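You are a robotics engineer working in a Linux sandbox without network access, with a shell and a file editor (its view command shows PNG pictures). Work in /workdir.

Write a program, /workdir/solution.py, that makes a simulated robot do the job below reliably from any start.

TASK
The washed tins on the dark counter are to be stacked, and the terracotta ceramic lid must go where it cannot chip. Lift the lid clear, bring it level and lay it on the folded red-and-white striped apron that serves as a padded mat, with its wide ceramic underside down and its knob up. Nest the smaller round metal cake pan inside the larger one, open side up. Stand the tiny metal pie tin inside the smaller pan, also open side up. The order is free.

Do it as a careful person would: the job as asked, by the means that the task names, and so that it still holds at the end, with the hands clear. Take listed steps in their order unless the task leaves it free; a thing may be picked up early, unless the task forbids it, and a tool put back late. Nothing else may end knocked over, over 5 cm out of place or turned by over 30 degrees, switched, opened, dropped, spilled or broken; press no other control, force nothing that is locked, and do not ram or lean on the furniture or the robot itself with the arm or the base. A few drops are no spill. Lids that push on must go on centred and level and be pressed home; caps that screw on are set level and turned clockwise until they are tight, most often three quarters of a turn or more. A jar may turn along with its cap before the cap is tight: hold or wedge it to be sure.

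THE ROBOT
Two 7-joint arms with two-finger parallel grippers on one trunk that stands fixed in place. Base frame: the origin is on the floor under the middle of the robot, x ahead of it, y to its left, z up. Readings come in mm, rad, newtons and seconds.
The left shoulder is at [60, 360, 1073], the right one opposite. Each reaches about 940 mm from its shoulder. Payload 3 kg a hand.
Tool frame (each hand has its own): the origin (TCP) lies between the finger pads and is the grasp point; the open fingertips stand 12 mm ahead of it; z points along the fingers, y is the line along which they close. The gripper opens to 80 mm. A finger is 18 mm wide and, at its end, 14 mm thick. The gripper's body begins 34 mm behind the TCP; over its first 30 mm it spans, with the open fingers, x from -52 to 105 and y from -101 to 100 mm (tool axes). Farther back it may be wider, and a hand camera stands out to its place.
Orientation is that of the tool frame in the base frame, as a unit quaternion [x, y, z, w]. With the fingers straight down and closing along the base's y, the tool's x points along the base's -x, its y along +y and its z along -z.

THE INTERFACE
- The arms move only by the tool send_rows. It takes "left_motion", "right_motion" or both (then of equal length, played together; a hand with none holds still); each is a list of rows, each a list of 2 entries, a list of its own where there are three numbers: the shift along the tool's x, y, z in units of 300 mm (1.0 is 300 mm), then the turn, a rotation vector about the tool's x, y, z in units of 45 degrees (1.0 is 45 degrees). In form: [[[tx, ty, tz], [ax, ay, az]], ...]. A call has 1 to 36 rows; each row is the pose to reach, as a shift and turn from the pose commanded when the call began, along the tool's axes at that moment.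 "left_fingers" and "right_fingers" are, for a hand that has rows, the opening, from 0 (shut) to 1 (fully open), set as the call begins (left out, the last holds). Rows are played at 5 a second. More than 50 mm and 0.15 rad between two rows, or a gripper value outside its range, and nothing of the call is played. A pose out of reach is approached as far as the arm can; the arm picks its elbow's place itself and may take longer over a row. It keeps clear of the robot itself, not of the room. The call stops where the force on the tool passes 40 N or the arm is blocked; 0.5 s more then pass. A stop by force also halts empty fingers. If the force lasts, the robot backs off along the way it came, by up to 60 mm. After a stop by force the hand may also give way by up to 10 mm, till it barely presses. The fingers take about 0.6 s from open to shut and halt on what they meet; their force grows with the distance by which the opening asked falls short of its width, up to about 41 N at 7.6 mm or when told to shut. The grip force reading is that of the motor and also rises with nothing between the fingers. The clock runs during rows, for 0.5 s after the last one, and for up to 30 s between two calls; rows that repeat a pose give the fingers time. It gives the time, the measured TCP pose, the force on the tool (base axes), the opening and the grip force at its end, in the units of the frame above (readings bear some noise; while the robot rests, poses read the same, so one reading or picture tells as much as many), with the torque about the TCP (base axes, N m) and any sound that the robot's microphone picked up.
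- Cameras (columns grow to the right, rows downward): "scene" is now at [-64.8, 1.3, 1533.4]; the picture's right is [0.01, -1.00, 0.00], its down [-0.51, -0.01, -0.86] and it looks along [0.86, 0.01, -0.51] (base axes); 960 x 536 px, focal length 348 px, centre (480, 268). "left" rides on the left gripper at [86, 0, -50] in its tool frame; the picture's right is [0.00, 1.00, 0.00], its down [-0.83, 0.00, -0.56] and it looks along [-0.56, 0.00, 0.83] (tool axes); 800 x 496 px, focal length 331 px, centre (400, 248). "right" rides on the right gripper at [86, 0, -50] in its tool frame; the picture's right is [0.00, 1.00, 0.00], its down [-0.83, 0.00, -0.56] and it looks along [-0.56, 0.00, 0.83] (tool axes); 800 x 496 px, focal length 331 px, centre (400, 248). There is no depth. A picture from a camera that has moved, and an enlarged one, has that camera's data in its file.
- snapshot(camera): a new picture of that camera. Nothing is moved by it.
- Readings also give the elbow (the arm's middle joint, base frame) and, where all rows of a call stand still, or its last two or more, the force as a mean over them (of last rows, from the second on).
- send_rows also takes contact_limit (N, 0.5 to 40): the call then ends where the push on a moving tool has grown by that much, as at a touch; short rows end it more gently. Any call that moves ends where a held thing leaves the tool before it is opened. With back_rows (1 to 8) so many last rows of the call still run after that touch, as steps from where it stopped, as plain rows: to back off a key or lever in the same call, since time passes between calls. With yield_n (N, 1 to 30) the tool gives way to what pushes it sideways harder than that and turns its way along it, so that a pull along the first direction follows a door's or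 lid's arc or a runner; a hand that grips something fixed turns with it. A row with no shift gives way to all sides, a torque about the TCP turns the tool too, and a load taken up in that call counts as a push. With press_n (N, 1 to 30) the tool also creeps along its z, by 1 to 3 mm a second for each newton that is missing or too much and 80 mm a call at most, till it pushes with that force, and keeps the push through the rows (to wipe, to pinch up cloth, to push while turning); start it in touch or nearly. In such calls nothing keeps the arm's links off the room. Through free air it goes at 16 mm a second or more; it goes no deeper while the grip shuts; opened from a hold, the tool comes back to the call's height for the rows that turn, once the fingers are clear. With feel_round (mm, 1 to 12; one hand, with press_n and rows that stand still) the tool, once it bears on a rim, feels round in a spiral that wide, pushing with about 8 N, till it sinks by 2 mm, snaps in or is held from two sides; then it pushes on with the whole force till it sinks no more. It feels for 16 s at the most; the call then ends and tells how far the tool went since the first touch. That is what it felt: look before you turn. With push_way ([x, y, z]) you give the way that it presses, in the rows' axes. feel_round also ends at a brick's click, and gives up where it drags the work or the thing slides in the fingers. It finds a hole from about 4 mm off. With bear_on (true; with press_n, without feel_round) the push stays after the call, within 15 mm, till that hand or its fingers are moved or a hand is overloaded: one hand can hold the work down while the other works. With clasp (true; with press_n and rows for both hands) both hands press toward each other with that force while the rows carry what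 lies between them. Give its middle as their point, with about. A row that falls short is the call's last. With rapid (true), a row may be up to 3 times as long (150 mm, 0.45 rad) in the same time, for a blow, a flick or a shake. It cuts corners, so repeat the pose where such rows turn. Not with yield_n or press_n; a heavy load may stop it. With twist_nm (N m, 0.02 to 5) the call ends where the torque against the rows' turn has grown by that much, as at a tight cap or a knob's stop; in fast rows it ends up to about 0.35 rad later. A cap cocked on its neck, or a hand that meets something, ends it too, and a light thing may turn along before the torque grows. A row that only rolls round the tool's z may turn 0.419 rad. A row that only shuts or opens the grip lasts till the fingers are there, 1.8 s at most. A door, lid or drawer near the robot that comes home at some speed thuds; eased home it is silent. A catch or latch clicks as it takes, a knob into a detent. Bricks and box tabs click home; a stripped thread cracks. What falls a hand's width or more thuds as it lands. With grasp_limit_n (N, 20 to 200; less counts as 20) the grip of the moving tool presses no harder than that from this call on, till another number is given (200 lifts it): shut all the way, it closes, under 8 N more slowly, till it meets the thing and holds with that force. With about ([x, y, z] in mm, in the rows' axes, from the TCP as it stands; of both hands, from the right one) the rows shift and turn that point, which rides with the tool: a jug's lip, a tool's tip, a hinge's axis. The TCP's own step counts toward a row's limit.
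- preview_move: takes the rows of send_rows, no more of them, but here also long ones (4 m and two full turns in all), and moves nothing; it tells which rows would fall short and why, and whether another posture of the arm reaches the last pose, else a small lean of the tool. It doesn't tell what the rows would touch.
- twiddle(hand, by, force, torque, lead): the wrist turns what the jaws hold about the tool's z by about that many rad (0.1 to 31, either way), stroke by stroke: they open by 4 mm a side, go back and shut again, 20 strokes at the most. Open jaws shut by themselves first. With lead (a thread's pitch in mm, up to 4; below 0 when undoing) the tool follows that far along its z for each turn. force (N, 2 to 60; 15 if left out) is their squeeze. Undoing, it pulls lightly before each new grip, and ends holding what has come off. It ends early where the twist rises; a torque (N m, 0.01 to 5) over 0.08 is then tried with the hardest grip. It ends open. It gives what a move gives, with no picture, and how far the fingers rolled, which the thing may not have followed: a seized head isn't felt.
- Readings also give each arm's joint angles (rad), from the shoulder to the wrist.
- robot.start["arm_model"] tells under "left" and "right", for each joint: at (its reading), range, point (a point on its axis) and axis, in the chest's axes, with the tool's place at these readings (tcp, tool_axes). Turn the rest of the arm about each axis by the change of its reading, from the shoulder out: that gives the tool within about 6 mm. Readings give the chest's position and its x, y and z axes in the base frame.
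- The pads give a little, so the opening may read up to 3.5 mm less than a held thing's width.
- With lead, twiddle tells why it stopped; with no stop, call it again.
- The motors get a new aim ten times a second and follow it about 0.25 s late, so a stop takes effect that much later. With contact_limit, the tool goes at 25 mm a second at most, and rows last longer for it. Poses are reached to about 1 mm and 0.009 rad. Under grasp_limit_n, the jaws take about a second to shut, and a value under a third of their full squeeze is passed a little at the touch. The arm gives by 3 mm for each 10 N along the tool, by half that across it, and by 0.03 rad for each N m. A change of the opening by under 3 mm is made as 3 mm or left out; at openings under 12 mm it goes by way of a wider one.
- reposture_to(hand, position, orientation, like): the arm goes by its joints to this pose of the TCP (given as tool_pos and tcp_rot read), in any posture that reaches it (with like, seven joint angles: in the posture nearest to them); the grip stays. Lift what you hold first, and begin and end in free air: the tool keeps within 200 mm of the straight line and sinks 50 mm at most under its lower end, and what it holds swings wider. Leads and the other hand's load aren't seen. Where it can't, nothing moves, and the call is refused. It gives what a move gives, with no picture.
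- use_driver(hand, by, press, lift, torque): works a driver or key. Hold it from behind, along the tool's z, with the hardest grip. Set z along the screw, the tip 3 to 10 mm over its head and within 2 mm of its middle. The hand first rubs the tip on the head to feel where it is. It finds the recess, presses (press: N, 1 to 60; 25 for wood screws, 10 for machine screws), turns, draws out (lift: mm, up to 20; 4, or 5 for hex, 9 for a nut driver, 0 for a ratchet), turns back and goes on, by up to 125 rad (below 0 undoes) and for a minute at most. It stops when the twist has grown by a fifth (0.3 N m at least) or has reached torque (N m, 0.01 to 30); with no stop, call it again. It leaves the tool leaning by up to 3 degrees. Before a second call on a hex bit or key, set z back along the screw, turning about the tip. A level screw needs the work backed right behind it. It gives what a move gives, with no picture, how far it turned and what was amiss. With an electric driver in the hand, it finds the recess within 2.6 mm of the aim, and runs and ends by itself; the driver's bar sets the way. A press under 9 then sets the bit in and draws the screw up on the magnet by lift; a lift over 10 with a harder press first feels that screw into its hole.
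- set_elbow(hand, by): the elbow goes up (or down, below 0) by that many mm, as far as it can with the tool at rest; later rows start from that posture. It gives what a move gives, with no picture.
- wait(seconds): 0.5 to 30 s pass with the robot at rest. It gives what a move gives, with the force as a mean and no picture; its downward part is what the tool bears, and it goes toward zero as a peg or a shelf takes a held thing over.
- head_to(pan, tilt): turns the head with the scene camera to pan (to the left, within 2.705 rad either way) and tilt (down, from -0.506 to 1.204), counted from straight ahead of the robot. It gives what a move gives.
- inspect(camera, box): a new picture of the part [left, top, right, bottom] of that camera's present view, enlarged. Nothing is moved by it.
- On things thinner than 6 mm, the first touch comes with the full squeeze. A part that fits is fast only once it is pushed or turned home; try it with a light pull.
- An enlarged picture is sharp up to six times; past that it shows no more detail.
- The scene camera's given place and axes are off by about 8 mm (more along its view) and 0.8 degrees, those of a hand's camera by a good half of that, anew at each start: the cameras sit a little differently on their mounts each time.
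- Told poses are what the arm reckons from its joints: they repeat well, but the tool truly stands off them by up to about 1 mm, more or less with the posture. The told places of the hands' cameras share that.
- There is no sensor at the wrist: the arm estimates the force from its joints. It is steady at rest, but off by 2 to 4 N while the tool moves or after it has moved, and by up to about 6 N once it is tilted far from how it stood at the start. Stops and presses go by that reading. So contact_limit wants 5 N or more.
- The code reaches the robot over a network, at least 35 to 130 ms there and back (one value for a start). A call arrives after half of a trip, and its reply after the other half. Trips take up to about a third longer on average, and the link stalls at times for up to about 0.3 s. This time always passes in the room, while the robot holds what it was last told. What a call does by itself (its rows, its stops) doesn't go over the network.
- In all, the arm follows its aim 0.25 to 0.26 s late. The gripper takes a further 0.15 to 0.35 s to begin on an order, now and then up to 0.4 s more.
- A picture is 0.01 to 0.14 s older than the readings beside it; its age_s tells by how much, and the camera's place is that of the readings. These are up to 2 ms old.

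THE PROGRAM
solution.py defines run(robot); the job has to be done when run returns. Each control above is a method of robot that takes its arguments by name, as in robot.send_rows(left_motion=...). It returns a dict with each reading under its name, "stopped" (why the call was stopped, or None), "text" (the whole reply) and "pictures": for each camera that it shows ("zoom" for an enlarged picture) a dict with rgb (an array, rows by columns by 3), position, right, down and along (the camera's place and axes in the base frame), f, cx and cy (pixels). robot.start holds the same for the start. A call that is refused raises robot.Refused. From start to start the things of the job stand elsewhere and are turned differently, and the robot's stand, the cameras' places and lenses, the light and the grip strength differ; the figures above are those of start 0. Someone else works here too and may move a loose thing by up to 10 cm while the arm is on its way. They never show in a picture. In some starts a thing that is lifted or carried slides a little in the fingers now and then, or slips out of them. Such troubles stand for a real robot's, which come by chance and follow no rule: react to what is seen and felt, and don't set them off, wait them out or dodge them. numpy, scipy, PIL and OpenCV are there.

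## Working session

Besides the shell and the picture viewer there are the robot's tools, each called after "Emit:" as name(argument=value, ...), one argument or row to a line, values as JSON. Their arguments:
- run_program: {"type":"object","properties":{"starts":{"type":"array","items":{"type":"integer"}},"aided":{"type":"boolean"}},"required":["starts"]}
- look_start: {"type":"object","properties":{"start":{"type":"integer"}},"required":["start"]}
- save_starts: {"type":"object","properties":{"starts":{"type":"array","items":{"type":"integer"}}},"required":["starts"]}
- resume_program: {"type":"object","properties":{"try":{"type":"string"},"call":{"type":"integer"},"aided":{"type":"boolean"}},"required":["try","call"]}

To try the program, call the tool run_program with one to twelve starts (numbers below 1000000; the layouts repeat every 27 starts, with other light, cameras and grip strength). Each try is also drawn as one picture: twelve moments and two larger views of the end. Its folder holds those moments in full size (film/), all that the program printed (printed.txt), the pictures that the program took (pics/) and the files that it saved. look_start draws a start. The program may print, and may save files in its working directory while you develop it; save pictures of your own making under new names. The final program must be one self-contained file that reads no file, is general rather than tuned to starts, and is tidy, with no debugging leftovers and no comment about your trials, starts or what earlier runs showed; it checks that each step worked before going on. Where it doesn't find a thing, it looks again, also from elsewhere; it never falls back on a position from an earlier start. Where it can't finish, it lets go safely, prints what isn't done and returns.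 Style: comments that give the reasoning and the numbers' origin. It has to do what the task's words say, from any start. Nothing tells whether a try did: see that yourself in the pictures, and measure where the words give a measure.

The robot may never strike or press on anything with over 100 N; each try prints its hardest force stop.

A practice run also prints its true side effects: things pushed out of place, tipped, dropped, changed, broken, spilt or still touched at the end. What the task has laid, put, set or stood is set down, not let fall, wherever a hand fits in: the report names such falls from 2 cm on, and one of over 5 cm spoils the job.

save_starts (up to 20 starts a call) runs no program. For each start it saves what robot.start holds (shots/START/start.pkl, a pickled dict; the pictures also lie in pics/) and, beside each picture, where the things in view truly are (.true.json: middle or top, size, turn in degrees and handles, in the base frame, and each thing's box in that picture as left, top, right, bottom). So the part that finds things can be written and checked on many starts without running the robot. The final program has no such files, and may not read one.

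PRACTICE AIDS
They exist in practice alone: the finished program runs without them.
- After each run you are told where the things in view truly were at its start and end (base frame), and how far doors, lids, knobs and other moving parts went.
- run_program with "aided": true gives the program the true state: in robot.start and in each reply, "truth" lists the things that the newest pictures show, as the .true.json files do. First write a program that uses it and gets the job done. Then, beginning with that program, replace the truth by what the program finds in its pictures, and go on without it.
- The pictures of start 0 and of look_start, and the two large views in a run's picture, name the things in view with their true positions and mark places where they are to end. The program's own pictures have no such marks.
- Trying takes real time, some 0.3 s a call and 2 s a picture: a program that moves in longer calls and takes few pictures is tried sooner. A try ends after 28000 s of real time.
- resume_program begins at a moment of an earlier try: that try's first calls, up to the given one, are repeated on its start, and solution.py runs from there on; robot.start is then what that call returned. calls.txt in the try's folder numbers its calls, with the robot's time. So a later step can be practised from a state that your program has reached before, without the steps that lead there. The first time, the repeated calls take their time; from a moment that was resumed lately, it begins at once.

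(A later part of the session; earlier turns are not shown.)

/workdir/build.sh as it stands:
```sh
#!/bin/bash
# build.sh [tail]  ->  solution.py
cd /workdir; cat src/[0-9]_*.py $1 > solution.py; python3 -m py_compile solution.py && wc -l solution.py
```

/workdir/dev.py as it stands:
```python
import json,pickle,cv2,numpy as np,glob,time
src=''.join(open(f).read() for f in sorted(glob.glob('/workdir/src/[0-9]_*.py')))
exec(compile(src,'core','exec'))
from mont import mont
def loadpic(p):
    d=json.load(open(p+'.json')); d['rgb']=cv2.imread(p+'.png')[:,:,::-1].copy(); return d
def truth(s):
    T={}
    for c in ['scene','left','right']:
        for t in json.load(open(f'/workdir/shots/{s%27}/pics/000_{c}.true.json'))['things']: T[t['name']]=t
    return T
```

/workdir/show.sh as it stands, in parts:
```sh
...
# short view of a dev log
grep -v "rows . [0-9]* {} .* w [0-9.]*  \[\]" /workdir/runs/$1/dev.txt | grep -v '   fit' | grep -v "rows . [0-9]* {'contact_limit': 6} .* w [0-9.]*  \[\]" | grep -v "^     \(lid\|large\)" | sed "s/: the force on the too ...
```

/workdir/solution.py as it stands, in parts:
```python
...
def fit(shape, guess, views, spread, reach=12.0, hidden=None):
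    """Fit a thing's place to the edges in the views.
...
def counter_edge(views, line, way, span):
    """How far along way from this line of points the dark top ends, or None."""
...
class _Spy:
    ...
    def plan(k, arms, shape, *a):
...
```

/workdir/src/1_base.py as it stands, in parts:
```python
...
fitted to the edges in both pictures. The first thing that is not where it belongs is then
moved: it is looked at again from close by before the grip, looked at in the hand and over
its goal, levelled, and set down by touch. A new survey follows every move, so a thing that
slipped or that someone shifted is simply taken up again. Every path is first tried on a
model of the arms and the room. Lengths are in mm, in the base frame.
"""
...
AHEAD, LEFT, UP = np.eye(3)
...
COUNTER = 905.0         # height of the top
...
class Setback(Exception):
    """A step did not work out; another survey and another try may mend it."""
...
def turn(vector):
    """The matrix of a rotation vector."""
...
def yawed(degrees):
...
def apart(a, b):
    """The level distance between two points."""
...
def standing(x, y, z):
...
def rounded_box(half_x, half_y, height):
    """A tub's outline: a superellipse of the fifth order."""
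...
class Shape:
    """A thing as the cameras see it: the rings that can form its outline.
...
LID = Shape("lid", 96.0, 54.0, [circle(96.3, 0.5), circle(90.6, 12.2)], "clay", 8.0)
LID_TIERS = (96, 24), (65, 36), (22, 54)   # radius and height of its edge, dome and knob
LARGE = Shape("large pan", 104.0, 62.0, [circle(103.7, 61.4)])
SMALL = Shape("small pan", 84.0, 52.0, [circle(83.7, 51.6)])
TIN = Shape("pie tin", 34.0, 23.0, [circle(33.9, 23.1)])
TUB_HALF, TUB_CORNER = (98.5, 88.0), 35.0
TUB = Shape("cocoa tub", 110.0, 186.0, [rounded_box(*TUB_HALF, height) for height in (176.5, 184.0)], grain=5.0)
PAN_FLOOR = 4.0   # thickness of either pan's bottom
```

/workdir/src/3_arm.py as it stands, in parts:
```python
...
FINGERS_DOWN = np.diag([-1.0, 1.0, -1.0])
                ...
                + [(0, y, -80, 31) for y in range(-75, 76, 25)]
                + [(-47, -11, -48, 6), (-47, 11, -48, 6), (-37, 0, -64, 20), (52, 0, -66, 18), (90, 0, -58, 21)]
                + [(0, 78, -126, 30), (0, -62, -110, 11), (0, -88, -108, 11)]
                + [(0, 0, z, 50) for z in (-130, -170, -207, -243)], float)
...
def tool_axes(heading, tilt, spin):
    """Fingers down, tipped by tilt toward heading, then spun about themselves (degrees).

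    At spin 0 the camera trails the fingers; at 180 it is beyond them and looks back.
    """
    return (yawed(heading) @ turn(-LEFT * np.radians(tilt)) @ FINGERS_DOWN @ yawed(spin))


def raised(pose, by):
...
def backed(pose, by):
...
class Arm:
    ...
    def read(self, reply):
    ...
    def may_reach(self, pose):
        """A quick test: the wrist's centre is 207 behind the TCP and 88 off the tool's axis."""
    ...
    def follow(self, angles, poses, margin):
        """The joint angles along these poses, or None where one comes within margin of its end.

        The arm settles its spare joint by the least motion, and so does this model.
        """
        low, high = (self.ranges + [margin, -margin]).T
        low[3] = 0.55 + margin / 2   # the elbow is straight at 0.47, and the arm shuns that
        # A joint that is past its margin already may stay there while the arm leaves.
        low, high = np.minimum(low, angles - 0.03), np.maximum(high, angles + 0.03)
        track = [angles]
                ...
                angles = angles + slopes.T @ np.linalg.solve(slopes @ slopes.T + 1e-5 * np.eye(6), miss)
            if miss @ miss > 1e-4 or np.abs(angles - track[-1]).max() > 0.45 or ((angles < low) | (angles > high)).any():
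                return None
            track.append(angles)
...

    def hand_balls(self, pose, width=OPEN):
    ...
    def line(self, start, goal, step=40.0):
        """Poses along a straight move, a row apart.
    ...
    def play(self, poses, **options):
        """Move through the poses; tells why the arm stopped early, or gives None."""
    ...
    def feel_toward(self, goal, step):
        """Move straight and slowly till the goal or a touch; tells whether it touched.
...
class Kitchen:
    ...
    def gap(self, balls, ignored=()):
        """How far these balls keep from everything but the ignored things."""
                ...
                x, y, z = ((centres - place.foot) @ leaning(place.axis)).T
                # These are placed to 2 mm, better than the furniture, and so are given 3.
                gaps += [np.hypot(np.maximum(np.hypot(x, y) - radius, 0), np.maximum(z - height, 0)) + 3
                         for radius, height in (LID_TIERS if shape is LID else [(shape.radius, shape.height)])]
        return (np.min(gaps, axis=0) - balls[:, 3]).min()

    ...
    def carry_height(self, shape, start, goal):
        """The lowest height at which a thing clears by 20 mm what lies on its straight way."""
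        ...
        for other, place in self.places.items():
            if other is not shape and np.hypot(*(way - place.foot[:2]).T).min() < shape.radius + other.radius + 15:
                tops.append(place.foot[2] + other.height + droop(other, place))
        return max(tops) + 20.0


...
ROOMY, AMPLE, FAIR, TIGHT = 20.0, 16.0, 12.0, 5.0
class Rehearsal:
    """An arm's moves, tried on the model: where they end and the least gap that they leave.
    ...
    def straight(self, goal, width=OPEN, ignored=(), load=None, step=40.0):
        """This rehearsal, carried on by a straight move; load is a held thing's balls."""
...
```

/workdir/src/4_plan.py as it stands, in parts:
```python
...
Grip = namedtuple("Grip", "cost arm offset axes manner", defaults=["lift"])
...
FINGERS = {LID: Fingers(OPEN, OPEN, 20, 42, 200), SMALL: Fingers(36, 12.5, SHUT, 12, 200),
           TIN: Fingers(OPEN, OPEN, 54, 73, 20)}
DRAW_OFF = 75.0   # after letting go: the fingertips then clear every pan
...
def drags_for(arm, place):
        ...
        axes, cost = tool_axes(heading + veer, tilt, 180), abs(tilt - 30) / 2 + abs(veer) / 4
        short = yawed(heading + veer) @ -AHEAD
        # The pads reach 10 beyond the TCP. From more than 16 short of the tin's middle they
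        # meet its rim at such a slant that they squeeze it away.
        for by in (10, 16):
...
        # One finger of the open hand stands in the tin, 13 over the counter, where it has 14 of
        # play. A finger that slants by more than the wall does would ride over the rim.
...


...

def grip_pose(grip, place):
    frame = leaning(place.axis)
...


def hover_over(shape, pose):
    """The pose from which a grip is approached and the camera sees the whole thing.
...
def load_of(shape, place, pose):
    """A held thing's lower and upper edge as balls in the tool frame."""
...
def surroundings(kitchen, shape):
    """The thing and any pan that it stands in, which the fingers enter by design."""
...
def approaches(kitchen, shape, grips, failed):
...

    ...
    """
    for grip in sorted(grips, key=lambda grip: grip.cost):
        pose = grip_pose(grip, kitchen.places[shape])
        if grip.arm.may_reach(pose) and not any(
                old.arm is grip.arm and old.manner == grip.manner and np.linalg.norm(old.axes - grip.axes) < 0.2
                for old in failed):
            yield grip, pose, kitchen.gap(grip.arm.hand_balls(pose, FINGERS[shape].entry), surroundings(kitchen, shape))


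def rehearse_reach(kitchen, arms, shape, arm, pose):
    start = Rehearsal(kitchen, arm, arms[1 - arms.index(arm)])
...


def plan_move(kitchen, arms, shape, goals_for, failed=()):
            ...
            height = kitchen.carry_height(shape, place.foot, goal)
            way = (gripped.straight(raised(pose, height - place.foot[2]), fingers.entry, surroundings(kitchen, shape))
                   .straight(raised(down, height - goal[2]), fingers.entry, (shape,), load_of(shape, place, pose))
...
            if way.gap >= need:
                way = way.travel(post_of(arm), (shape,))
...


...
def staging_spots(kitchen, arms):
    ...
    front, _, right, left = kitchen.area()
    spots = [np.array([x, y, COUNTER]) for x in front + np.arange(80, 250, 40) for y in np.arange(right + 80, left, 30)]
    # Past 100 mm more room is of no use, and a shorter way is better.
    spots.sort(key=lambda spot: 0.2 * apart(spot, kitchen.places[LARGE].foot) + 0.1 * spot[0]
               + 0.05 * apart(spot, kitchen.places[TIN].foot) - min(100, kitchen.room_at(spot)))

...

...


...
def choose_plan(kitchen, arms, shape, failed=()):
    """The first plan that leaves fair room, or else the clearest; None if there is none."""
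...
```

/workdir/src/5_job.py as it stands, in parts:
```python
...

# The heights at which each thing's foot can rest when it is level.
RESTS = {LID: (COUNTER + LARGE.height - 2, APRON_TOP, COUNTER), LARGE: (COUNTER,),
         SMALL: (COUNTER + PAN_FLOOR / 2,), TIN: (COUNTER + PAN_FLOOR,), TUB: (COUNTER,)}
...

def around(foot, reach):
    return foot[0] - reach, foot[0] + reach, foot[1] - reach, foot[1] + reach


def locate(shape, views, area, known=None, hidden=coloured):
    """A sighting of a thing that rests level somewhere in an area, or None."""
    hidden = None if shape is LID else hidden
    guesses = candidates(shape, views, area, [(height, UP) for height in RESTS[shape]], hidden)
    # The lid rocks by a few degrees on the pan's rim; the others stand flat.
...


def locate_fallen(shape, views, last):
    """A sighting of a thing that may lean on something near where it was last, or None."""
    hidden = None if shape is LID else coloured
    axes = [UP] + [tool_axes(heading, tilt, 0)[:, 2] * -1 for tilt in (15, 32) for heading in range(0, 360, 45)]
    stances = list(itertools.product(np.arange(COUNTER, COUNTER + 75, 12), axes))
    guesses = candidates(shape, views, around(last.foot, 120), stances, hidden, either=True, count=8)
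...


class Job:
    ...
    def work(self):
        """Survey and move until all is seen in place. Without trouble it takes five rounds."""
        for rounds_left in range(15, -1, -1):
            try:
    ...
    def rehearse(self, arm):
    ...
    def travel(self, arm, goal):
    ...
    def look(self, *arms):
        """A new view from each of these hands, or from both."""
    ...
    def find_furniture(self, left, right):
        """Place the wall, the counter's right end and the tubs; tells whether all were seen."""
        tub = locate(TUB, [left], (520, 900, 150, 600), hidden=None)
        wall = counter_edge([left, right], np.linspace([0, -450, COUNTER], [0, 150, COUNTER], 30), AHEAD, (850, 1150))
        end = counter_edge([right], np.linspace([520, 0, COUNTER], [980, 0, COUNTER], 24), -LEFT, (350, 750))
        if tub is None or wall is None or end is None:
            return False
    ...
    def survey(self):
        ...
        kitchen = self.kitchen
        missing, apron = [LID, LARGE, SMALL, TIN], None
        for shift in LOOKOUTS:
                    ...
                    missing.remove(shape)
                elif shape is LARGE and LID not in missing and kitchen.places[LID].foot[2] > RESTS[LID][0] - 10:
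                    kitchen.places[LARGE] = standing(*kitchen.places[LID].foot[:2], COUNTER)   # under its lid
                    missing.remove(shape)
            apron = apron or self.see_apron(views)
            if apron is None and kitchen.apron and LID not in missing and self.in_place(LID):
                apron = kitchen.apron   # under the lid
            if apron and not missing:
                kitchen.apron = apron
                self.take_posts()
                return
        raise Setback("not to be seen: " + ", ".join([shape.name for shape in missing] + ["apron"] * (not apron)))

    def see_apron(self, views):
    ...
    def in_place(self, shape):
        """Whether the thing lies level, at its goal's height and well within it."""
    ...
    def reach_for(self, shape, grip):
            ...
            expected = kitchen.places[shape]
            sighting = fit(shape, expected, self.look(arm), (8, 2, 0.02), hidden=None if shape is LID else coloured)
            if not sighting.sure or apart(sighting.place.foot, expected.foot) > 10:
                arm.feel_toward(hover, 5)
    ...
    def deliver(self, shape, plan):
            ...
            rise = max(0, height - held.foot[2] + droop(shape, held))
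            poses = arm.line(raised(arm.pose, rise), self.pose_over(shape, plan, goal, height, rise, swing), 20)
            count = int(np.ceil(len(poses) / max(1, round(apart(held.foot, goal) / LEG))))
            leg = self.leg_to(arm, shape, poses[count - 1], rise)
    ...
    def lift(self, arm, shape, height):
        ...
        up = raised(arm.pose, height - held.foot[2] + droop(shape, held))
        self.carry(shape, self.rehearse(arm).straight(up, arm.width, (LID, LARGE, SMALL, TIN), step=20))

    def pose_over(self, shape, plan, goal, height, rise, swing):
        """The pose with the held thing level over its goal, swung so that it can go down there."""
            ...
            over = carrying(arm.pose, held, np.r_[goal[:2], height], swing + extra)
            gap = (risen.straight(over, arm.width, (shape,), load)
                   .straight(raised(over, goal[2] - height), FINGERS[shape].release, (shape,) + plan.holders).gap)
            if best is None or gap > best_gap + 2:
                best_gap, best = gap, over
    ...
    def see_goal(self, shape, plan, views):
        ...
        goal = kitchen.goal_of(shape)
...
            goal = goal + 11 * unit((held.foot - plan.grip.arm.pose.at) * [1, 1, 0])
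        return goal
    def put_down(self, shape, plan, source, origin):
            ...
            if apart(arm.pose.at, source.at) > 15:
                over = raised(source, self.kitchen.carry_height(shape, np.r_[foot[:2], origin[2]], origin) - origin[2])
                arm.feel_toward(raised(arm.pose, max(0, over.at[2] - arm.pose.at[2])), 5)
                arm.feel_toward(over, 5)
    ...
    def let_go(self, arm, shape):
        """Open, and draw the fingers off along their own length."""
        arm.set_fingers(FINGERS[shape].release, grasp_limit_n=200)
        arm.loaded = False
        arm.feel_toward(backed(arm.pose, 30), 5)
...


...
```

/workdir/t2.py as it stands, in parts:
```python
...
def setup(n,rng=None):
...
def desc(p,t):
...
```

```bash
cd /workdir && r=$(ls runs | tail -1); grep -v "   fit\|  rows\|^     \(pie\|small\)\|see_goal" runs/$r/dev.txt | sed 's/  */ /g; s/apron Mat(foot=array//' | cut -c1-130 | head -70
```

```text
[0] resumed from /workdir/runs/023_start12/log.pkl
[2] survey 3s wall 1015.0 end -581.0 tub [646.8 317.2 902. ] ([ 658., -474., 925.]), yaw=87)
 lid [ 610.6 -169.2 965.2] tilt 3.9 err [-0.2 1.2 -0.8] true tilt 3
 large pan [ 610.6 -169.2 905. ] tilt 0.0
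[2] plan lid ('lift', 'right', [0.4, 0.14, -0.91], array([ 658., -474., 925.]), -15, 18)
[7] reach_for 14s lid [ 610.2 -169.8 964.2] tilt 4.1 err [-0.7 0.3 -1.9] true tilt 3
[11] see_held 0s lid [ 610. -170.8 994.8] tilt 4.3 err [ 0.1 -2.3 -2.3] true tilt 4
[17] move RAISED Setback('no clear way for the lid')
[20] survey 7s wall 1015.0 end -581.0 tub [646.7 317.5 901.9] ([ 658., -474., 925.]), yaw=87)
 lid [ 609.8 -169.3 964.7] tilt 3.4 err [-0.8 1.2 -1.3] true tilt 3
 large pan [ 609.8 -169.3 905. ] tilt 0.0 err [ 3.8 -0.3 0. ] true tilt 0
[20] plan lid ('lift', 'right', [0.42, -0.01, -0.91], array([ 658., -474., 925.]), 0, 18)
[25] reach_for 16s lid [ 609.8 -169.2 964.6] tilt 3.6 err [-0.8 1.1 -1.5] true tilt 3
[29] see_held 0s lid [ 608.6 -169. 989.7] tilt 4.6 err [-0. -1.4 -1.4] true tilt 4
[34] SABOTAGE [-10 150 0] 0.0
[37] move RAISED Setback('the lid slipped out of the fingers')
[40] survey 6s wall 1015.0 end -581.0 tub [646.8 317.3 902. ] ([ 658., -474., 925.]), yaw=84)
 lid [ 646.8 -323. 950.8] tilt 16.8 err [-0.4 -0.2 -0.3] true tilt 16
 large pan [ 605.1 -169.7 904.4] tilt 0.2 err [ 0. -0.6 -0.6] true tilt 0
[40] plan lid ('lift', 'right', [0.41, -0.12, -0.91], array([ 658., -474., 925.]), 0, 42)
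[45] reach_for 16s lid [ 647.1 -322.6 949.2] tilt 16.1 err [-0.4 0.3 -1.9] true tilt 16
[49] see_held 0s lid [ 647.7 -324.2 1014.3] tilt 16.4 err [ 0. -1.5 -0.8] true tilt 16
[54] SABOTAGE [ 0 60 0] 0.0
[57] move RAISED Setback('the lid slipped out of the fingers')
[60] survey 6s wall 1015.0 end -581.0 tub [646.6 317.4 901.8] ([ 658., -474., 925.]), yaw=84)
 lid [ 657. -413.8 925.4] tilt 0.5 err [-0.9 -1. 0.4] true tilt 0
 large pan [ 605. -169.8 904.4] tilt 0.4 err [-0.1 -0.6 -0.6] true tilt 0
[60] plan lid ('lift', 'right', [0.38, -0.18, -0.91], array([ 658., -474., 925.]), 29, 54)
[65] reach_for 14s lid [ 657.6 -412.9 923.2] tilt 0.2 err [-0.3 0.2 -1.8] true tilt 0
[69] see_held 0s lid [ 657.7 -413.4 939.2] tilt 3.0 err [-0.5 -1.8 -1.8] true tilt 2
[72] see_held 0s lid [ 657.5 -473.5 945.2] tilt 1.4 err [-0. -2.9 -1.8] true tilt 2
[78] see_held 0s lid [ 656.3 -474.4 924. ] tilt 1.2 err [ 0.3 -2. -2. ] true tilt 0
[78] lower 16s True
[81] move 67s lid
[84] survey 7s wall 1015.0 end -581.0 tub [646.6 317.7 902. ] ([ 658., -474., 925.]), yaw=87)
 lid [ 655.1 -474.2 923.4] tilt 1.8 err [-1.4 -1.8 -1.7] true tilt 0
 large pan [ 605.1 -169.7 904.2] tilt 0.2 err [-0. -0.6 -0.8] true tilt 0
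```

```bash
cd /workdir && echo 023_start10 > resume_from.txt;  echo '{"pie tin": [[40,125],[30,110],[30,88],[-30,70],[20,60]]}' > sabotage.json; ./build.sh tail_dev.py
```

```text
1433 solution.py
```

Emit:
resume_program(
  try="023_start10",
  call=94,
  aided=true,
)

```text
start 10: the program ran to its end; ended at 369 s after 124 calls; force stops 0; side effects: none; picture: runs/025_start10/film.png
truly, at the start (base frame, mm): filter lid middle [643.0, -153.0, 993.0], turned 0.0 degrees; folded apron middle [682.0, -432.0, 915.0], turned 107.0 degrees; small cake pan middle [599.0, 123.0, 931.0], turned -10.0 degrees; empty pie tin middle [795.0, 183.0, 917.0], turned 34.0 degrees; dirty pan top [599.0, 123.0, 909.0], turned -10.0 degrees; cocoa tub lid middle [680.0, 332.0, 1086.0], turned 0.0 degrees; round cake pan middle [640.0, -153.0, 936.0], turned 0.0 degrees; cocoa tub middle [680.0, 332.0, 996.0], turned 0.0 degrees; yellow macaron drawer middle [899.0, -294.0, 1273.0], slid to 0.0 (shut 0.0, open 115.0); green macaron drawer middle [899.0, -166.0, 1273.0], slid to 0.0 (shut 0.0, open 115.0); purple butterfly drawer middle [899.0, -294.0, 1358.0], slid to 0.0 (shut 0.0, open 115.0); pink macaron drawer middle [899.0, -38.0, 1273.0], slid to 0.0 (shut 0.0, open 115.0); orange butterfly drawer middle [899.0, -422.0, 1358.0], slid to 0.0 (shut 0.0, open 115.0); green leaf drawer middle [899.0, -38.0, 1358.0], slid to 0.0 (shut 0.0, open 115.0); oats tub lid middle [705.0, 527.0, 1076.0], turned 0.0 degrees; lid middle [900.0, 412.0, 1260.0], turned -70.0 degrees
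truly, at the end (base frame, mm): filter lid middle [679.0, -425.0, 952.0], turned -15.0 degrees; folded apron middle [682.0, -432.0, 915.0], turned 107.0 degrees; small cake pan middle [640.0, -150.0, 935.0], turned -13.0 degrees; round pan top [635.0, -150.0, 909.0], turned 0.0 degrees; empty pie tin middle [658.0, -118.0, 925.0], turned -87.0 degrees; dirty pan top [640.0, -150.0, 913.0], turned -13.0 degrees; cocoa tub lid middle [680.0, 332.0, 1086.0], turned 0.0 degrees; brown macaron drawer middle [899.0, -422.0, 1273.0], slid to 0.0 (shut 0.0, open 115.0); orange butterfly drawer middle [899.0, -422.0, 1358.0], slid to 0.0 (shut 0.0, open 115.0); yellow macaron drawer middle [899.0, -294.0, 1273.0], slid to 0.0 (shut 0.0, open 115.0); purple butterfly drawer middle [899.0, -294.0, 1358.0], slid to 0.0 (shut 0.0, open 115.0); white heart drawer middle [899.0, -422.0, 1443.0], slid to 0.0 (shut 0.0, open 115.0); cocoa tub middle [680.0, 332.0, 996.0], turned 0.0 degrees; red heart drawer middle [899.0, -294.0, 1443.0], slid to 0.0 (shut 0.0, open 115.0); pink macaron drawer middle [899.0, -38.0, 1273.0], slid to 0.0 (shut 0.0, open 115.0); green leaf drawer middle [899.0, -38.0, 1358.0], slid to 0.0 (shut 0.0, open 115.0)
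truly, parts that move: yellow macaron drawer slides from 0 (shut) to 115 (open) mm: 0 at the start, 0 to 0 on the way, 0 at the end; green macaron drawer slides from 0 (shut) to 115 (open) mm: 0 at the start, 0 to 0 on the way, 0 at the end; purple butterfly drawer slides from 0 (shut) to 115 (open) mm: 0 at the start, 0 to 0 on the way, 0 at the end; pink macaron drawer slides from 0 (shut) to 115 (open) mm: 0 at the start, 0 to 0 on the way, 0 at the end; orange butterfly drawer slides from 0 (shut) to 115 (open) mm: 0 at the start, 0 to 0 on the way, 0 at the end; green leaf drawer slides from 0 (shut) to 115 (open) mm: 0 at the start, 0 to 0 on the way, 0 at the end; gold star drawer slides from 0 (shut) to 115 (open) mm: 0 at the start, 0 to 0 on the way, 0 at the end; white heart drawer slides from 0 (shut) to 115 (open) mm: 0 at the start, 0 to 0 on the way, 0 at the end
Setback: the pie tin slipped out of the fingers
Setback: the pie tin slipped out of the fingers
Setback: the pie tin slipped out of the fingers
Done: the lid lies on the apron, and the pans and the tin are nested.
```

```bash
cd /workdir && r=$(ls runs | tail -1); grep -v "   fit\|  rows\|^     \(lid\|large\|small\)\|see_goal\|see_held" runs/$r/dev.txt | sed 's/  */ /g; s/apron Mat(foot=array.*//' | cut -c1-130 | head -50
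```

```text
[0] resumed from /workdir/runs/023_start10/log.pkl
[2] survey 3s wall 1015.0 end -530.0 tub [680.2 333.2 901.5] 
 pie tin [794.3 182.6 904.9] tilt 1.1 err [-0.9 -0.3 -0.6] true tilt 0
[2] plan pie tin ('lift', 'left', [0.0, 0.0, -1.0], array([ 640.3, -150. , 912.2]), -14, 13)
[9] reach_for 34s pie tin [795.1 184.4 903.8] tilt 0.8 err [-0. 1.3 -1.7] true tilt 0
[18] SABOTAGE [ 40 125 0] 0.0
[21] move RAISED Setback('the pie tin slipped out of the fingers')
[25] survey 22s wall 1015.0 end -530.0 tub [680.2 333.8 901.4] 
 pie tin [694.7 -20.7 904.3] tilt 1.7 err [-0.4 0.7 -1.2] true tilt 0
[25] plan pie tin ('lift', 'left', [-0.01, -0.5, -0.87], array([580., 60., 905.]), 0, 18)
[32] reach_for 37s pie tin [694.6 -20. 904.1] tilt 1.6 err [-0.3 1.3 -1.4] true tilt 0
[48] lower 13s True
[51] move 93s pie tin
[56] survey 27s wall 1015.0 end -530.0 tub [680.7 334.1 901.4] 
 pie tin [580.3 58.6 904. ] tilt 0.8 err [-0.9 0.6 -1.5] true tilt 0
[56] plan pie tin ('lift', 'left', [0.0, 0.0, -1.0], array([ 640.3, -149.8, 911.9]), -6, 24)
[61] reach_for 19s pie tin [580.3 59.6 903.8] tilt 0.2 err [-0.7 1.5 -1.7] true tilt 0
[70] SABOTAGE [ 30 110 0] 0.0
[73] move RAISED Setback('the pie tin slipped out of the fingers')
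[76] survey 10s wall 1015.0 end -530.0 tub [680.2 333.7 901.7] 
 pie tin [600.6 -18.2 905. ] tilt 2.2 err [-0.5 0.3 -0.5] true tilt 0
[76] plan pie tin ('lift', 'left', [0.04, -0.5, -0.87], array([580., 60., 905.]), 2, 23)
[83] reach_for 37s pie tin [600.7 -17.1 903.8] tilt 2.4 err [-0.3 1.4 -1.7] true tilt 0
[96] lower 12s True
[99] move 83s pie tin
[104] survey 24s wall 1015.0 end -530.0 tub [680. 333.6 901.7] 
 pie tin [580.6 59. 904. ] tilt 0.7 err [-0.6 0.1 -1.5] true tilt 0
[104] plan pie tin ('lift', 'left', [0.0, 0.0, -1.0], array([ 640.5, -149.9, 911.8]), -6, 16)
[109] reach_for 17s pie tin [580.2 59.5 903.8] tilt 0.7 err [-0.7 0.6 -1.7] true tilt 0
[118] SABOTAGE [30 88 0] 0.0
[121] move RAISED Setback('the pie tin slipped out of the fingers')
[124] survey 7s wall 1013.5 end -530.0 tub [680.5 333.7 901.3] 
 pie tin [ 657.2 -117.2 911.5] tilt 0.4 err [-0.7 0.7 -2. ] true tilt 0
```

```bash
cd /workdir && cat > t16.py <<'E'
from t2 import *
for seed in map(int,sys.argv[1].split(',')):
  for n in range(27):
    k,arms=setup(n); rng=np.random.default_rng(seed*100+n); f0=k.places[SMALL].foot
    k.places[LID]=standing(*k.apron.foot)
    for _ in range(300):
        f=f0+(yawed(rng.uniform(0,360))@AHEAD*rng.uniform(50,100) if seed else 0)
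        if not seed or (f[0]>545 and apart(f,k.places[LARGE].foot)>192 and apart(f,k.places[TIN].foot)>122 and k.gap(np.r_[f+150*UP,84][None],ignored=k.places)>4): break
    k.places[SMALL]=standing(*f); t=time.time(); p=choose_plan(k,arms,SMALL)
    print('OK  ' if p else 'FAIL',n,seed,f[:2].round(),(f-k.tub.foot)[:2].round(),desc(p,time.time()-t),sep=' | ',flush=True)
E
(OMP_NUM_THREADS=1 python3 t16.py 0,1,2,3,4,5 > t16.txt; OMP_NUM_THREADS=1 python3 t9.py 0,1,2,3 > t9_0.txt) > /dev/null 2>&1 &
(OMP_NUM_THREADS=1 python3 t9.py 4,5,6,7,8,9 > t9_1.txt) >/dev/null 2>&1 &
rm -f t9_2.txt t9_3.txt; sleep 560; wc -l t16.txt t9_*.txt; grep -h "FAIL\| g[5-9] " t16.txt | cut -c1-120
```

```text
  162 t16.txt
  108 t9_0.txt
  162 t9_1.txt
  432 total
```

```bash
cd /workdir && awk -F'|' '{print $6}' t16.txt | grep -o " g[0-9]*" | sort | uniq -c | sort -k2.2n | head -8 | tr '\n' ' '; echo; grep -h "FAIL" t9_?.txt | cut -c1-150; echo; grep -h " g[5-8] " t9_?.txt | cut -c1-170 | head -20; grep -c "nip\|hook" t9_?.txt
```

```text
      2  g17       4  g19       4  g20       6  g16       8  g21       9  g22     129  g23 
FAIL | 26 | 1 | [968. -50.] | tub | [ 318. -415.] | d971 room47 | NONE 0.5s
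FAIL | 18 | 3 | [951.  23.] | tub | [ 239. -292.] | d964 room64 | NONE 0.4s
FAIL | 26 | 3 | [944. -31.] | tub | [ 294. -396.] | d955 room71 | NONE 0.6s
FAIL | 11 | 4 | [951.  39.] | tub | [ 271. -333.] | d959 room64 | NONE 0.2s
FAIL | 11 | 5 | [949. -49.] | tub | [ 269. -421.] | d954 room66 | NONE 0.4s
FAIL | 5 | 6 | [932. -18.] | tub | [ 272. -433.] | d949 room83 | NONE 0.8s
FAIL | 4 | 7 | [832. 217.] | tub | [129. -98.] | d799 room45 | NONE 0.9s
FAIL | 6 | 7 | [956.  42.] | tub | [ 276. -273.] | d962 room59 | NONE 1.0s
FAIL | 18 | 7 | [932. -22.] | tub | [ 220. -337.] | d947 room83 | NONE 1.0s
FAIL | 18 | 8 | [955.  51.] | tub | [ 243. -264.] | d958 room60 | NONE 0.4s
FAIL | 4 | 9 | [881. 233.] | tub | [178. -82.] | d844 room62 | NONE 1.1s

OK   | 6 | 2 | [930. -20.] | tub | [ 250. -335.] | d946 room85 | nip r c30 t42 h21 s0 g7 1.6s | lift l c20 t30 h-22 s-5 g24 1.0s | lift r c3 t0 h0 s-9 g23 0.4s
OK   | 4 | 4 | [877. 223.] | tub | [174. -92.] | d842 room72 | hook l c40 t30 h30 s0 g7 1.8s | lift l c38 t30 h54 s21 g24 0.8s | lift r c0 t0 h0 s-9 g19 0.0s
OK   | 23 | 5 | [943. -62.] | tub | [ 263. -364.] | d944 room72 | nip r c32 t42 h29 s0 g8 1.7s | lift r c42 t38 h7 s54 g17 1.8s | lift r c0 t0 h0 s-9 g23 0.1s
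OK   | 19 | 6 | [949. -80.] | tub | [ 247. -445.] | d943 room66 | nip r c32 t42 h28 s0 g8 1.3s | nip r c4 t38 h16 s0 g20 2.4s | nip l c4 t38 h-24 s0 g21 2.0s | lift r c38
OK   | 23 | 6 | [934. -40.] | tub | [ 254. -342.] | d942 room81 | nip r c32 t42 h30 s0 g8 1.8s | lift r c42 t38 h8 s54 g17 1.7s | lift r c0 t0 h0 s-10 g20 0.1s
OK   | 12 | 7 | [795. 233.] | tub | [149. -82.] | d760 room55 | hook l c48 t30 h60 s0 g8 0.7s | lift l c0 t0 h0 s-14 g20 0.1s
OK   | 13 | 9 | [857. 326.] | tub | [150. -89.] | d811 room58 | nip l c52 t47 h78 s0 g8 1.2s | lift l c4 t0 h0 s-27 g20 0.2s
t9_0.txt:15
t9_1.txt:35
```

```bash
cd /workdir && echo 008_start24 > resume_from.txt; echo '{}' > sabotage.json; ./build.sh tail_dev.py; awk 'length>108 {print FILENAME":"FNR": "length}' src/*.py | tr '\n' ' '; python3 -m pyflakes --version 2>&1 | head -1; cat src/[0-9]_*.py > /tmp/all.py; python3 - <<'E'
import re,collections
s=open('/tmp/all.py').read()
names=set(re.findall(r'def (\w+)',s))|set(re.findall(r'^([A-Z_]+) =',s,re.M))
print([n for n in names if len(re.findall(r'\b'+n+r'\b',s))<2])
E
```

```text
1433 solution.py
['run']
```

Emit:
resume_program(
  try="008_start24",
  call=125,
  aided=true,
)

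```text
start 24: the program ran to its end; ended at 280 s after 36 calls; force stops 0; side effects: none; picture: runs/026_start24/film.png
truly, at the start (base frame, mm): filter lid middle [609.0, -70.0, 993.0], turned 0.0 degrees; folded apron middle [793.0, -334.0, 915.0], turned -46.0 degrees; small cake pan middle [620.0, 194.0, 931.0], turned 166.0 degrees; empty pie tin middle [957.0, 197.0, 917.0], turned 63.0 degrees; dirty pan top [620.0, 194.0, 909.0], turned 166.0 degrees; round cake pan middle [606.0, -70.0, 936.0], turned 0.0 degrees; cocoa tub lid middle [646.0, 415.0, 1086.0], turned 0.0 degrees; cocoa tub middle [646.0, 415.0, 996.0], turned 0.0 degrees; yellow macaron drawer middle [899.0, -244.0, 1273.0], slid to 0.0 (shut 0.0, open 115.0); green macaron drawer middle [899.0, -116.0, 1273.0], slid to 0.0 (shut 0.0, open 115.0); purple butterfly drawer middle [899.0, -244.0, 1358.0], slid to 0.0 (shut 0.0, open 115.0); brown leaf drawer middle [899.0, -116.0, 1358.0], slid to 0.0 (shut 0.0, open 115.0); orange butterfly drawer middle [899.0, -372.0, 1358.0], slid to 0.0 (shut 0.0, open 115.0)
truly, at the end (base frame, mm): filter lid middle [791.0, -325.0, 952.0], turned -60.0 degrees; folded apron middle [793.0, -334.0, 915.0], turned -46.0 degrees; small cake pan middle [610.0, -70.0, 935.0], turned 160.0 degrees; round pan top [604.0, -71.0, 909.0], turned 0.0 degrees; empty pie tin middle [612.0, -70.0, 925.0], turned 12.0 degrees; dirty pan top [610.0, -70.0, 913.0], turned 160.0 degrees; cocoa tub lid middle [646.0, 415.0, 1086.0], turned 0.0 degrees; brown macaron drawer middle [899.0, -372.0, 1273.0], slid to 0.0 (shut 0.0, open 115.0); orange butterfly drawer middle [899.0, -372.0, 1358.0], slid to 0.0 (shut 0.0, open 115.0);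 white heart drawer middle [899.0, -372.0, 1443.0], slid to 0.0 (shut 0.0, open 115.0); yellow macaron drawer middle [899.0, -244.0, 1273.0], slid to 0.0 (shut 0.0, open 115.0); pink macaron drawer middle [899.0, 12.0, 1273.0], slid to 0.0 (shut 0.0, open 115.0); purple butterfly drawer middle [899.0, -244.0, 1358.0], slid to 0.0 (shut 0.0, open 115.0); green leaf drawer middle [899.0, 12.0, 1358.0], slid to 0.0 (shut 0.0, open 115.0); red heart drawer middle [899.0, -244.0, 1443.0], slid to 0.0 (shut 0.0, open 115.0); gold star drawer middle [899.0, 12.0, 1443.0], slid to 0.0 (shut 0.0, open 115.0)
truly, parts that move: yellow macaron drawer slides from 0 (shut) to 115 (open) mm: 0 at the start, 0 to 0 on the way, 0 at the end; green macaron drawer slides from 0 (shut) to 115 (open) mm: 0 at the start, 0 to 0 on the way, 0 at the end; purple butterfly drawer slides from 0 (shut) to 115 (open) mm: 0 at the start, 0 to 0 on the way, 0 at the end; brown leaf drawer slides from 0 (shut) to 115 (open) mm: 0 at the start, 0 to 0 on the way, 0 at the end; orange butterfly drawer slides from 0 (shut) to 115 (open) mm: 0 at the start, 0 to 0 on the way, 0 at the end; white heart drawer slides from 0 (shut) to 115 (open) mm: 0 at the start, 0 to 0 on the way, 0 at the end; red heart drawer slides from 0 (shut) to 115 (open) mm: 0 at the start, 0 to 0 on the way, 0 at the end; yellow rose drawer slides from 0 (shut) to 115 (open) mm: 0 at the start, 0 to 0 on the way, 0 at the end
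Done: the lid lies on the apron, and the pans and the tin are nested.
```

```bash
cd /workdir && python3 - <<'E'
def edit(p,pairs):
    s=open(p).read()
    for a,b in pairs:
        assert s.count(a)==1,(p,s.count(a),a)
        s=s.replace(a,b)
    open(p,'w').write(s)
edit('src/1_base.py',[
('''TUB = Shape("cocoa tub", 110.0, 186.0, [rounded_box(*TUB_HALF, height) for height in (176.5, 184.0)], grain=5.0)''',
 '''TUB = Shape("cocoa tub", 110.0, 186.0, [rounded_box(*TUB_HALF, z) for z in (176.5, 184.0)], grain=5.0)'''),
('''moved: it is looked at again from close by before the grip, looked at in the hand and over
its goal, levelled, and set down by touch. A new survey follows every move, so a thing that
slipped or that someone shifted is simply taken up again. Every path is first tried on a
model of the arms and the room. Lengths are in mm, in the base frame.''',
'''moved: it is looked at again from close by before the grip, watched in the hand as it is
carried, levelled, and set down by touch. A tin that stands far back or in a corner is first
brought into the open. A new survey follows every move, so a thing that slipped or that
someone shifted is simply taken up again. Paths are first tried on a model of the arms and
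the room. Lengths are in mm, in the base frame.'''),
])
edit('src/3_arm.py',[
('''                + [(-47, -11, -48, 6), (-47, 11, -48, 6), (-37, 0, -64, 20), (52, 0, -66, 18), (90, 0, -58, 21)]
''','''                + [(52, 0, -66, 18), (90, 0, -58, 21)]
                + [(-47, -11, -48, 6), (-47, 11, -48, 6), (-37, 0, -64, 20)]
'''),
('''    return (yawed(heading) @ turn(-LEFT * np.radians(tilt)) @ FINGERS_DOWN @ yawed(spin))''',
 '''    return yawed(heading) @ turn(-LEFT * np.radians(tilt)) @ FINGERS_DOWN @ yawed(spin)'''),
('''            if miss @ miss > 1e-4 or np.abs(angles - track[-1]).max() > 0.45 or ((angles < low) | (angles > high)).any():
''','''            jumps = np.abs(angles - track[-1]).max() > 0.45
            if miss @ miss > 1e-4 or jumps or (angles < low).any() or (angles > high).any():
'''),
('''                # These are placed to 2 mm, better than the furniture, and so are given 3.
                gaps += [np.hypot(np.maximum(np.hypot(x, y) - radius, 0), np.maximum(z - height, 0)) + 3
                         for radius, height in (LID_TIERS if shape is LID else [(shape.radius, shape.height)])]
''','''                tiers = LID_TIERS if shape is LID else [(shape.radius, shape.height)]
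                # These are placed to 2 mm, better than the furniture, and so are given 3.
                gaps += [np.hypot(np.maximum(np.hypot(x, y) - radius, 0), np.maximum(z - height, 0)) + 3
                         for radius, height in tiers]
'''),
('''            if other is not shape and np.hypot(*(way - place.foot[:2]).T).min() < shape.radius + other.radius + 15:
''','''            nearest = np.hypot(*(way - place.foot[:2]).T).min()
            if other is not shape and nearest < shape.radius + other.radius + 15:
'''),
])
edit('src/4_plan.py',[
('''            yield Grip(cost + 4 * (by - 10), arm, by * short + (26 + max(0, tilt - 44) / 2) * UP, axes, "nip")
''','''            yield Grip(cost + 4 * (by - 10), arm, by * short + height * UP, axes, "nip")
'''),
('''        short = yawed(heading + veer) @ -AHEAD
''','''        short = yawed(heading + veer) @ -AHEAD
        height = 26 + max(0, tilt - 44) / 2   # past 44 degrees the gripper's nose nears the counter
'''),
('''    for grip in sorted(grips, key=lambda grip: grip.cost):
        pose = grip_pose(grip, kitchen.places[shape])
        if grip.arm.may_reach(pose) and not any(
                old.arm is grip.arm and old.manner == grip.manner and np.linalg.norm(old.axes - grip.axes) < 0.2
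                for old in failed):
            yield grip, pose, kitchen.gap(grip.arm.hand_balls(pose, FINGERS[shape].entry), surroundings(kitchen, shape))
''','''    entered = surroundings(kitchen, shape)
    for grip in sorted(grips, key=lambda grip: grip.cost):
        pose = grip_pose(grip, kitchen.places[shape])
        if grip.arm.may_reach(pose) and not any(alike(grip, old) for old in failed):
            yield grip, pose, kitchen.gap(grip.arm.hand_balls(pose, FINGERS[shape].entry), entered)
'''),
('''def grip_pose(''','''def alike(a, b):
    """Whether two grips differ by less than about 8 degrees."""
    return a.arm is b.arm and a.manner == b.manner and np.linalg.norm(a.axes - b.axes) < 0.2


def grip_pose('''),
('''    start = Rehearsal(kitchen, arm, arms[1 - arms.index(arm)])
    return start.travel(hover_over(shape, pose)).straight(pose, FINGERS[shape].entry, surroundings(kitchen, shape))
''','''    way = Rehearsal(kitchen, arm, arms[1 - arms.index(arm)]).travel(hover_over(shape, pose))
    return way.straight(pose, FINGERS[shape].entry, surroundings(kitchen, shape))
'''),
('''            way = (gripped.straight(raised(pose, height - place.foot[2]), fingers.entry, surroundings(kitchen, shape))
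                   .straight(raised(down, height - goal[2]), fingers.entry, (shape,), load_of(shape, place, pose))
                   .straight(down, fingers.release, ignored).straight(backed(down, DRAW_OFF), fingers.release, ignored))
''','''            up, over = raised(pose, height - place.foot[2]), raised(down, height - goal[2])
            way = (gripped.straight(up, fingers.entry, surroundings(kitchen, shape))
                   .straight(over, fingers.entry, (shape,), load_of(shape, place, pose))
                   .straight(down, fingers.release, ignored)
                   .straight(backed(down, DRAW_OFF), fingers.release, ignored))
'''),
('''    spots = [np.array([x, y, COUNTER]) for x in front + np.arange(80, 250, 40) for y in np.arange(right + 80, left, 30)]
''','''    spots = [np.array([x, y, COUNTER])
             for x in front + np.arange(80, 250, 40) for y in np.arange(right + 80, left, 30)]
'''),
])
edit('src/5_job.py',[
('''    axes = [UP] + [tool_axes(heading, tilt, 0)[:, 2] * -1 for tilt in (15, 32) for heading in range(0, 360, 45)]
''','''    # On a pan's rim, the lid leans by about 15 degrees and the small pan by about 32.
    axes = [UP] + [yawed(heading) @ [np.sin(tilt), 0, np.cos(tilt)]
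                   for tilt in np.radians([15, 32]) for heading in range(0, 360, 45)]
'''),
('''        for rounds_left in range(15, -1, -1):''','''        for rounds_left in reversed(range(24)):'''),
('''        wall = counter_edge([left, right], np.linspace([0, -450, COUNTER], [0, 150, COUNTER], 30), AHEAD, (850, 1150))
        end = counter_edge([right], np.linspace([520, 0, COUNTER], [980, 0, COUNTER], 24), -LEFT, (350, 750))
''','''        along_wall = np.linspace([0, -450, COUNTER], [0, 150, COUNTER], 30)
        along_end = np.linspace([520, 0, COUNTER], [980, 0, COUNTER], 24)
        wall = counter_edge([left, right], along_wall, AHEAD, (850, 1150))
        end = counter_edge([right], along_end, -LEFT, (350, 750))
'''),
('''                elif shape is LARGE and LID not in missing and kitchen.places[LID].foot[2] > RESTS[LID][0] - 10:
                    kitchen.places[LARGE] = standing(*kitchen.places[LID].foot[:2], COUNTER)   # under its lid
                    missing.remove(shape)
            apron = apron or self.see_apron(views)
            if apron is None and kitchen.apron and LID not in missing and self.in_place(LID):
                apron = kitchen.apron   # under the lid
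''','''            apron = apron or self.see_apron(views)
            if LID not in missing:   # it hides most of what it lies on
                x, y, z = kitchen.places[LID].foot
                if LARGE in missing and z > RESTS[LID][0] - 10:
                    kitchen.places[LARGE] = standing(x, y, COUNTER)
                    missing.remove(LARGE)
                if apron is None and kitchen.apron and self.in_place(LID):
                    apron = kitchen.apron
'''),
('''        raise Setback("not to be seen: " + ", ".join([shape.name for shape in missing] + ["apron"] * (not apron)))
''','''        names = [shape.name for shape in missing] + ([] if apron else ["apron"])
        raise Setback("not to be seen: " + ", ".join(names))
'''),
('''            sighting = fit(shape, expected, self.look(arm), (8, 2, 0.02), hidden=None if shape is LID else coloured)
''','''            sighting = fit(shape, expected, self.look(arm), (8, 2, 0.02), hidden=clutter_for(shape))
'''),
('''def around(foot''','''def clutter_for(shape):
    """What to blank out of the pictures in which this thing is sought."""
    return None if shape in (LID, TUB) else coloured


def around(foot'''),
('''def locate(shape, views, area, known=None, hidden=coloured):''','''def locate(shape, views, area, known=None, hidden=None):'''),
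('''    hidden = None if shape is LID else hidden
''','''    hidden = hidden or clutter_for(shape)
'''),
('''near where it was last, or None."""
    hidden = None if shape is LID else coloured
''','''near where it was last, or None."""
    hidden = clutter_for(shape)
'''),
('''(520, 900, 150, 600), hidden=None)''','''(520, 900, 150, 600))'''),
('''        hidden = None if shape is LID else coloured
        sightings = [fit(shape, expected, views, spread, reach, hidden)
''','''        sightings = [fit(shape, expected, views, spread, reach, clutter_for(shape))
'''),
('''            poses = arm.line(raised(arm.pose, rise), self.pose_over(shape, plan, goal, height, rise, swing), 20)
''','''            over = self.pose_over(shape, plan, goal, height, rise, swing)
            poses = arm.line(raised(arm.pose, rise), over, 20)
'''),
('''            gap = (risen.straight(over, arm.width, (shape,), load)
                   .straight(raised(over, goal[2] - height), FINGERS[shape].release, (shape,) + plan.holders).gap)
''','''            down = raised(over, goal[2] - height)
            gap = (risen.straight(over, arm.width, (shape,), load)
                   .straight(down, FINGERS[shape].release, (shape,) + plan.holders).gap)
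'''),
('''        if shape is SMALL:   # off centre by 11 of the 16 that the pans allow, which leaves room for the outer finger
''','''        if shape is SMALL:   # off centre by 11 of the 16 that there are, to leave room for the outer finger
'''),
('''                over = raised(source, self.kitchen.carry_height(shape, np.r_[foot[:2], origin[2]], origin) - origin[2])
''','''                height = self.kitchen.carry_height(shape, np.r_[foot[:2], origin[2]], origin)
                over = raised(source, height - origin[2])
'''),
('''        """Open, and draw the fingers off along their own length."""
''','''        """Open, and draw the fingers off slowly: along their length, or up if that is clearer."""
'''),
('''        arm.feel_toward(backed(arm.pose, 30), 5)
        arm.play(arm.line(arm.pose, backed(arm.pose, DRAW_OFF - 30), 20))
''','''        end = max((backed(arm.pose, DRAW_OFF), hover_over(shape, arm.pose)),
                  key=lambda end: min(TIGHT, self.rehearse(arm).straight(end, arm.width, THINGS).gap))
        arm.play(arm.line(arm.pose, end, 6))
'''),
('''# The heights at which each''','''THINGS = LID, LARGE, SMALL, TIN
# The heights at which each'''),
("missing, apron = [LID, LARGE, SMALL, TIN], None","missing, apron = list(THINGS), None"),
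])
s=open('src/5_job.py').read().replace('(LID, LARGE, SMALL, TIN)','THINGS'); open('src/5_job.py','w').write(s)
E
awk 'length>108 {print FILENAME":"FNR": "length}' src/*.py; ./build.sh; sed -n '/def survey/,/def see_apron/p' solution.py; sed -n '/def put_down/,$p' solution.py
```

```text
src/5_job.py:338: 112
1374 solution.py
    def survey(self):
        """Find every thing anew, from the posts or else from other places."""
        kitchen = self.kitchen
        missing, apron = list(THINGS), None
        for shift in LOOKOUTS:
            self.take_posts(shift)
            views = self.look()
            self.find_furniture(*views)
            for shape in list(missing):
                last = kitchen.places.get(shape)
                sighting = locate(shape, views, kitchen.area(), last)
                if sighting is None and last is not None and shape is not LARGE:
                    sighting = locate_fallen(shape, views, last)
                if sighting:
                    kitchen.places[shape] = sighting.place
                    missing.remove(shape)
            apron = apron or self.see_apron(views)
            if LID not in missing:   # it hides most of what it lies on
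                x, y, z = kitchen.places[LID].foot
                if LARGE in missing and z > RESTS[LID][0] - 10:
                    kitchen.places[LARGE] = standing(x, y, COUNTER)
                    missing.remove(LARGE)
                if apron is None and kitchen.apron and self.in_place(LID):
                    apron = kitchen.apron
            if apron and not missing:
                kitchen.apron = apron
                self.take_posts()
                return
        names = [shape.name for shape in missing] + ([] if apron else ["apron"])
        raise Setback("not to be seen: " + ", ".join(names))

    def see_apron(self, views):
    def put_down(self, shape, plan, source, origin):
        """Set down by touch whatever the fingers still hold.

        Over its goal it goes straight down; from elsewhere, back to where it was taken.
        """
        arm, foot = plan.grip.arm, self.kitchen.places[shape].foot
        if not arm.loaded or np.linalg.norm(arm.pose.at - source.at) < 3:
            return
        drop = foot[2] - plan.goal[2]
        if apart(foot, plan.goal) > 30:
            if apart(arm.pose.at, source.at) > 15:
                height = self.kitchen.carry_height(shape, np.r_[foot[:2], origin[2]], origin)
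                over = raised(source, height - origin[2])
                arm.feel_toward(raised(arm.pose, max(0, over.at[2] - arm.pose.at[2])), 5)
                arm.feel_toward(over, 5)
            drop = arm.pose.at[2] - source.at[2]
        if arm.loaded:
            arm.feel_toward(raised(arm.pose, -drop - 10), 3)

    def let_go(self, arm, shape):
        """Open, and draw the fingers off slowly: along their length, or up if that is clearer."""
        arm.set_fingers(FINGERS[shape].release, grasp_limit_n=200)
        arm.loaded = False
        end = max((backed(arm.pose, DRAW_OFF), hover_over(shape, arm.pose)),
                  key=lambda end: min(TIGHT, self.rehearse(arm).straight(end, arm.width, THINGS).gap))
        arm.play(arm.line(arm.pose, end, 6))


def run(robot):
    job = Job(robot)
    job.work()
    for shape in job.undone:
        print("Not done:", STEPS[shape])
    if not job.undone:
        print("Done: the lid lies on the apron, and the pans and the tin are nested.")
```

```bash
cd /workdir && awk 'length>108{print FILENAME": "FNR": "length}' src/*.py && sed -n 330,345p src/5_job.py && wc -l solution.py && cat build.sh
```

```text
src/5_job.py: 338: 112
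        try:
            self.go(way, least=0)
        finally:
            self.ride(way.arm, shape, before)

    def ride(self, arm, shape, before):
        """Move a held thing's place along with the hand, and check that it is still held."""
        place, change = self.kitchen.places[shape], arm.pose.axes @ before.axes.T
        self.kitchen.places[shape] = Place(arm.pose.at + change @ (place.foot - before.at), change @ place.axis)
        if not arm.loaded:
            raise Setback(f"the {shape.name} slipped out of the fingers")

    def lower(self, arm, shape, goal):
        """Set the held thing down by touch; tells whether it is then seen to rest at its goal."""
        before = arm.pose
        drop = self.kitchen.places[shape].foot[2] - goal[2]
1374 solution.py
#!/bin/bash
# build.sh [tail]  ->  solution.py
cd /workdir; cat src/[0-9]_*.py $1 > solution.py; python3 -m py_compile solution.py && wc -l solution.py
```

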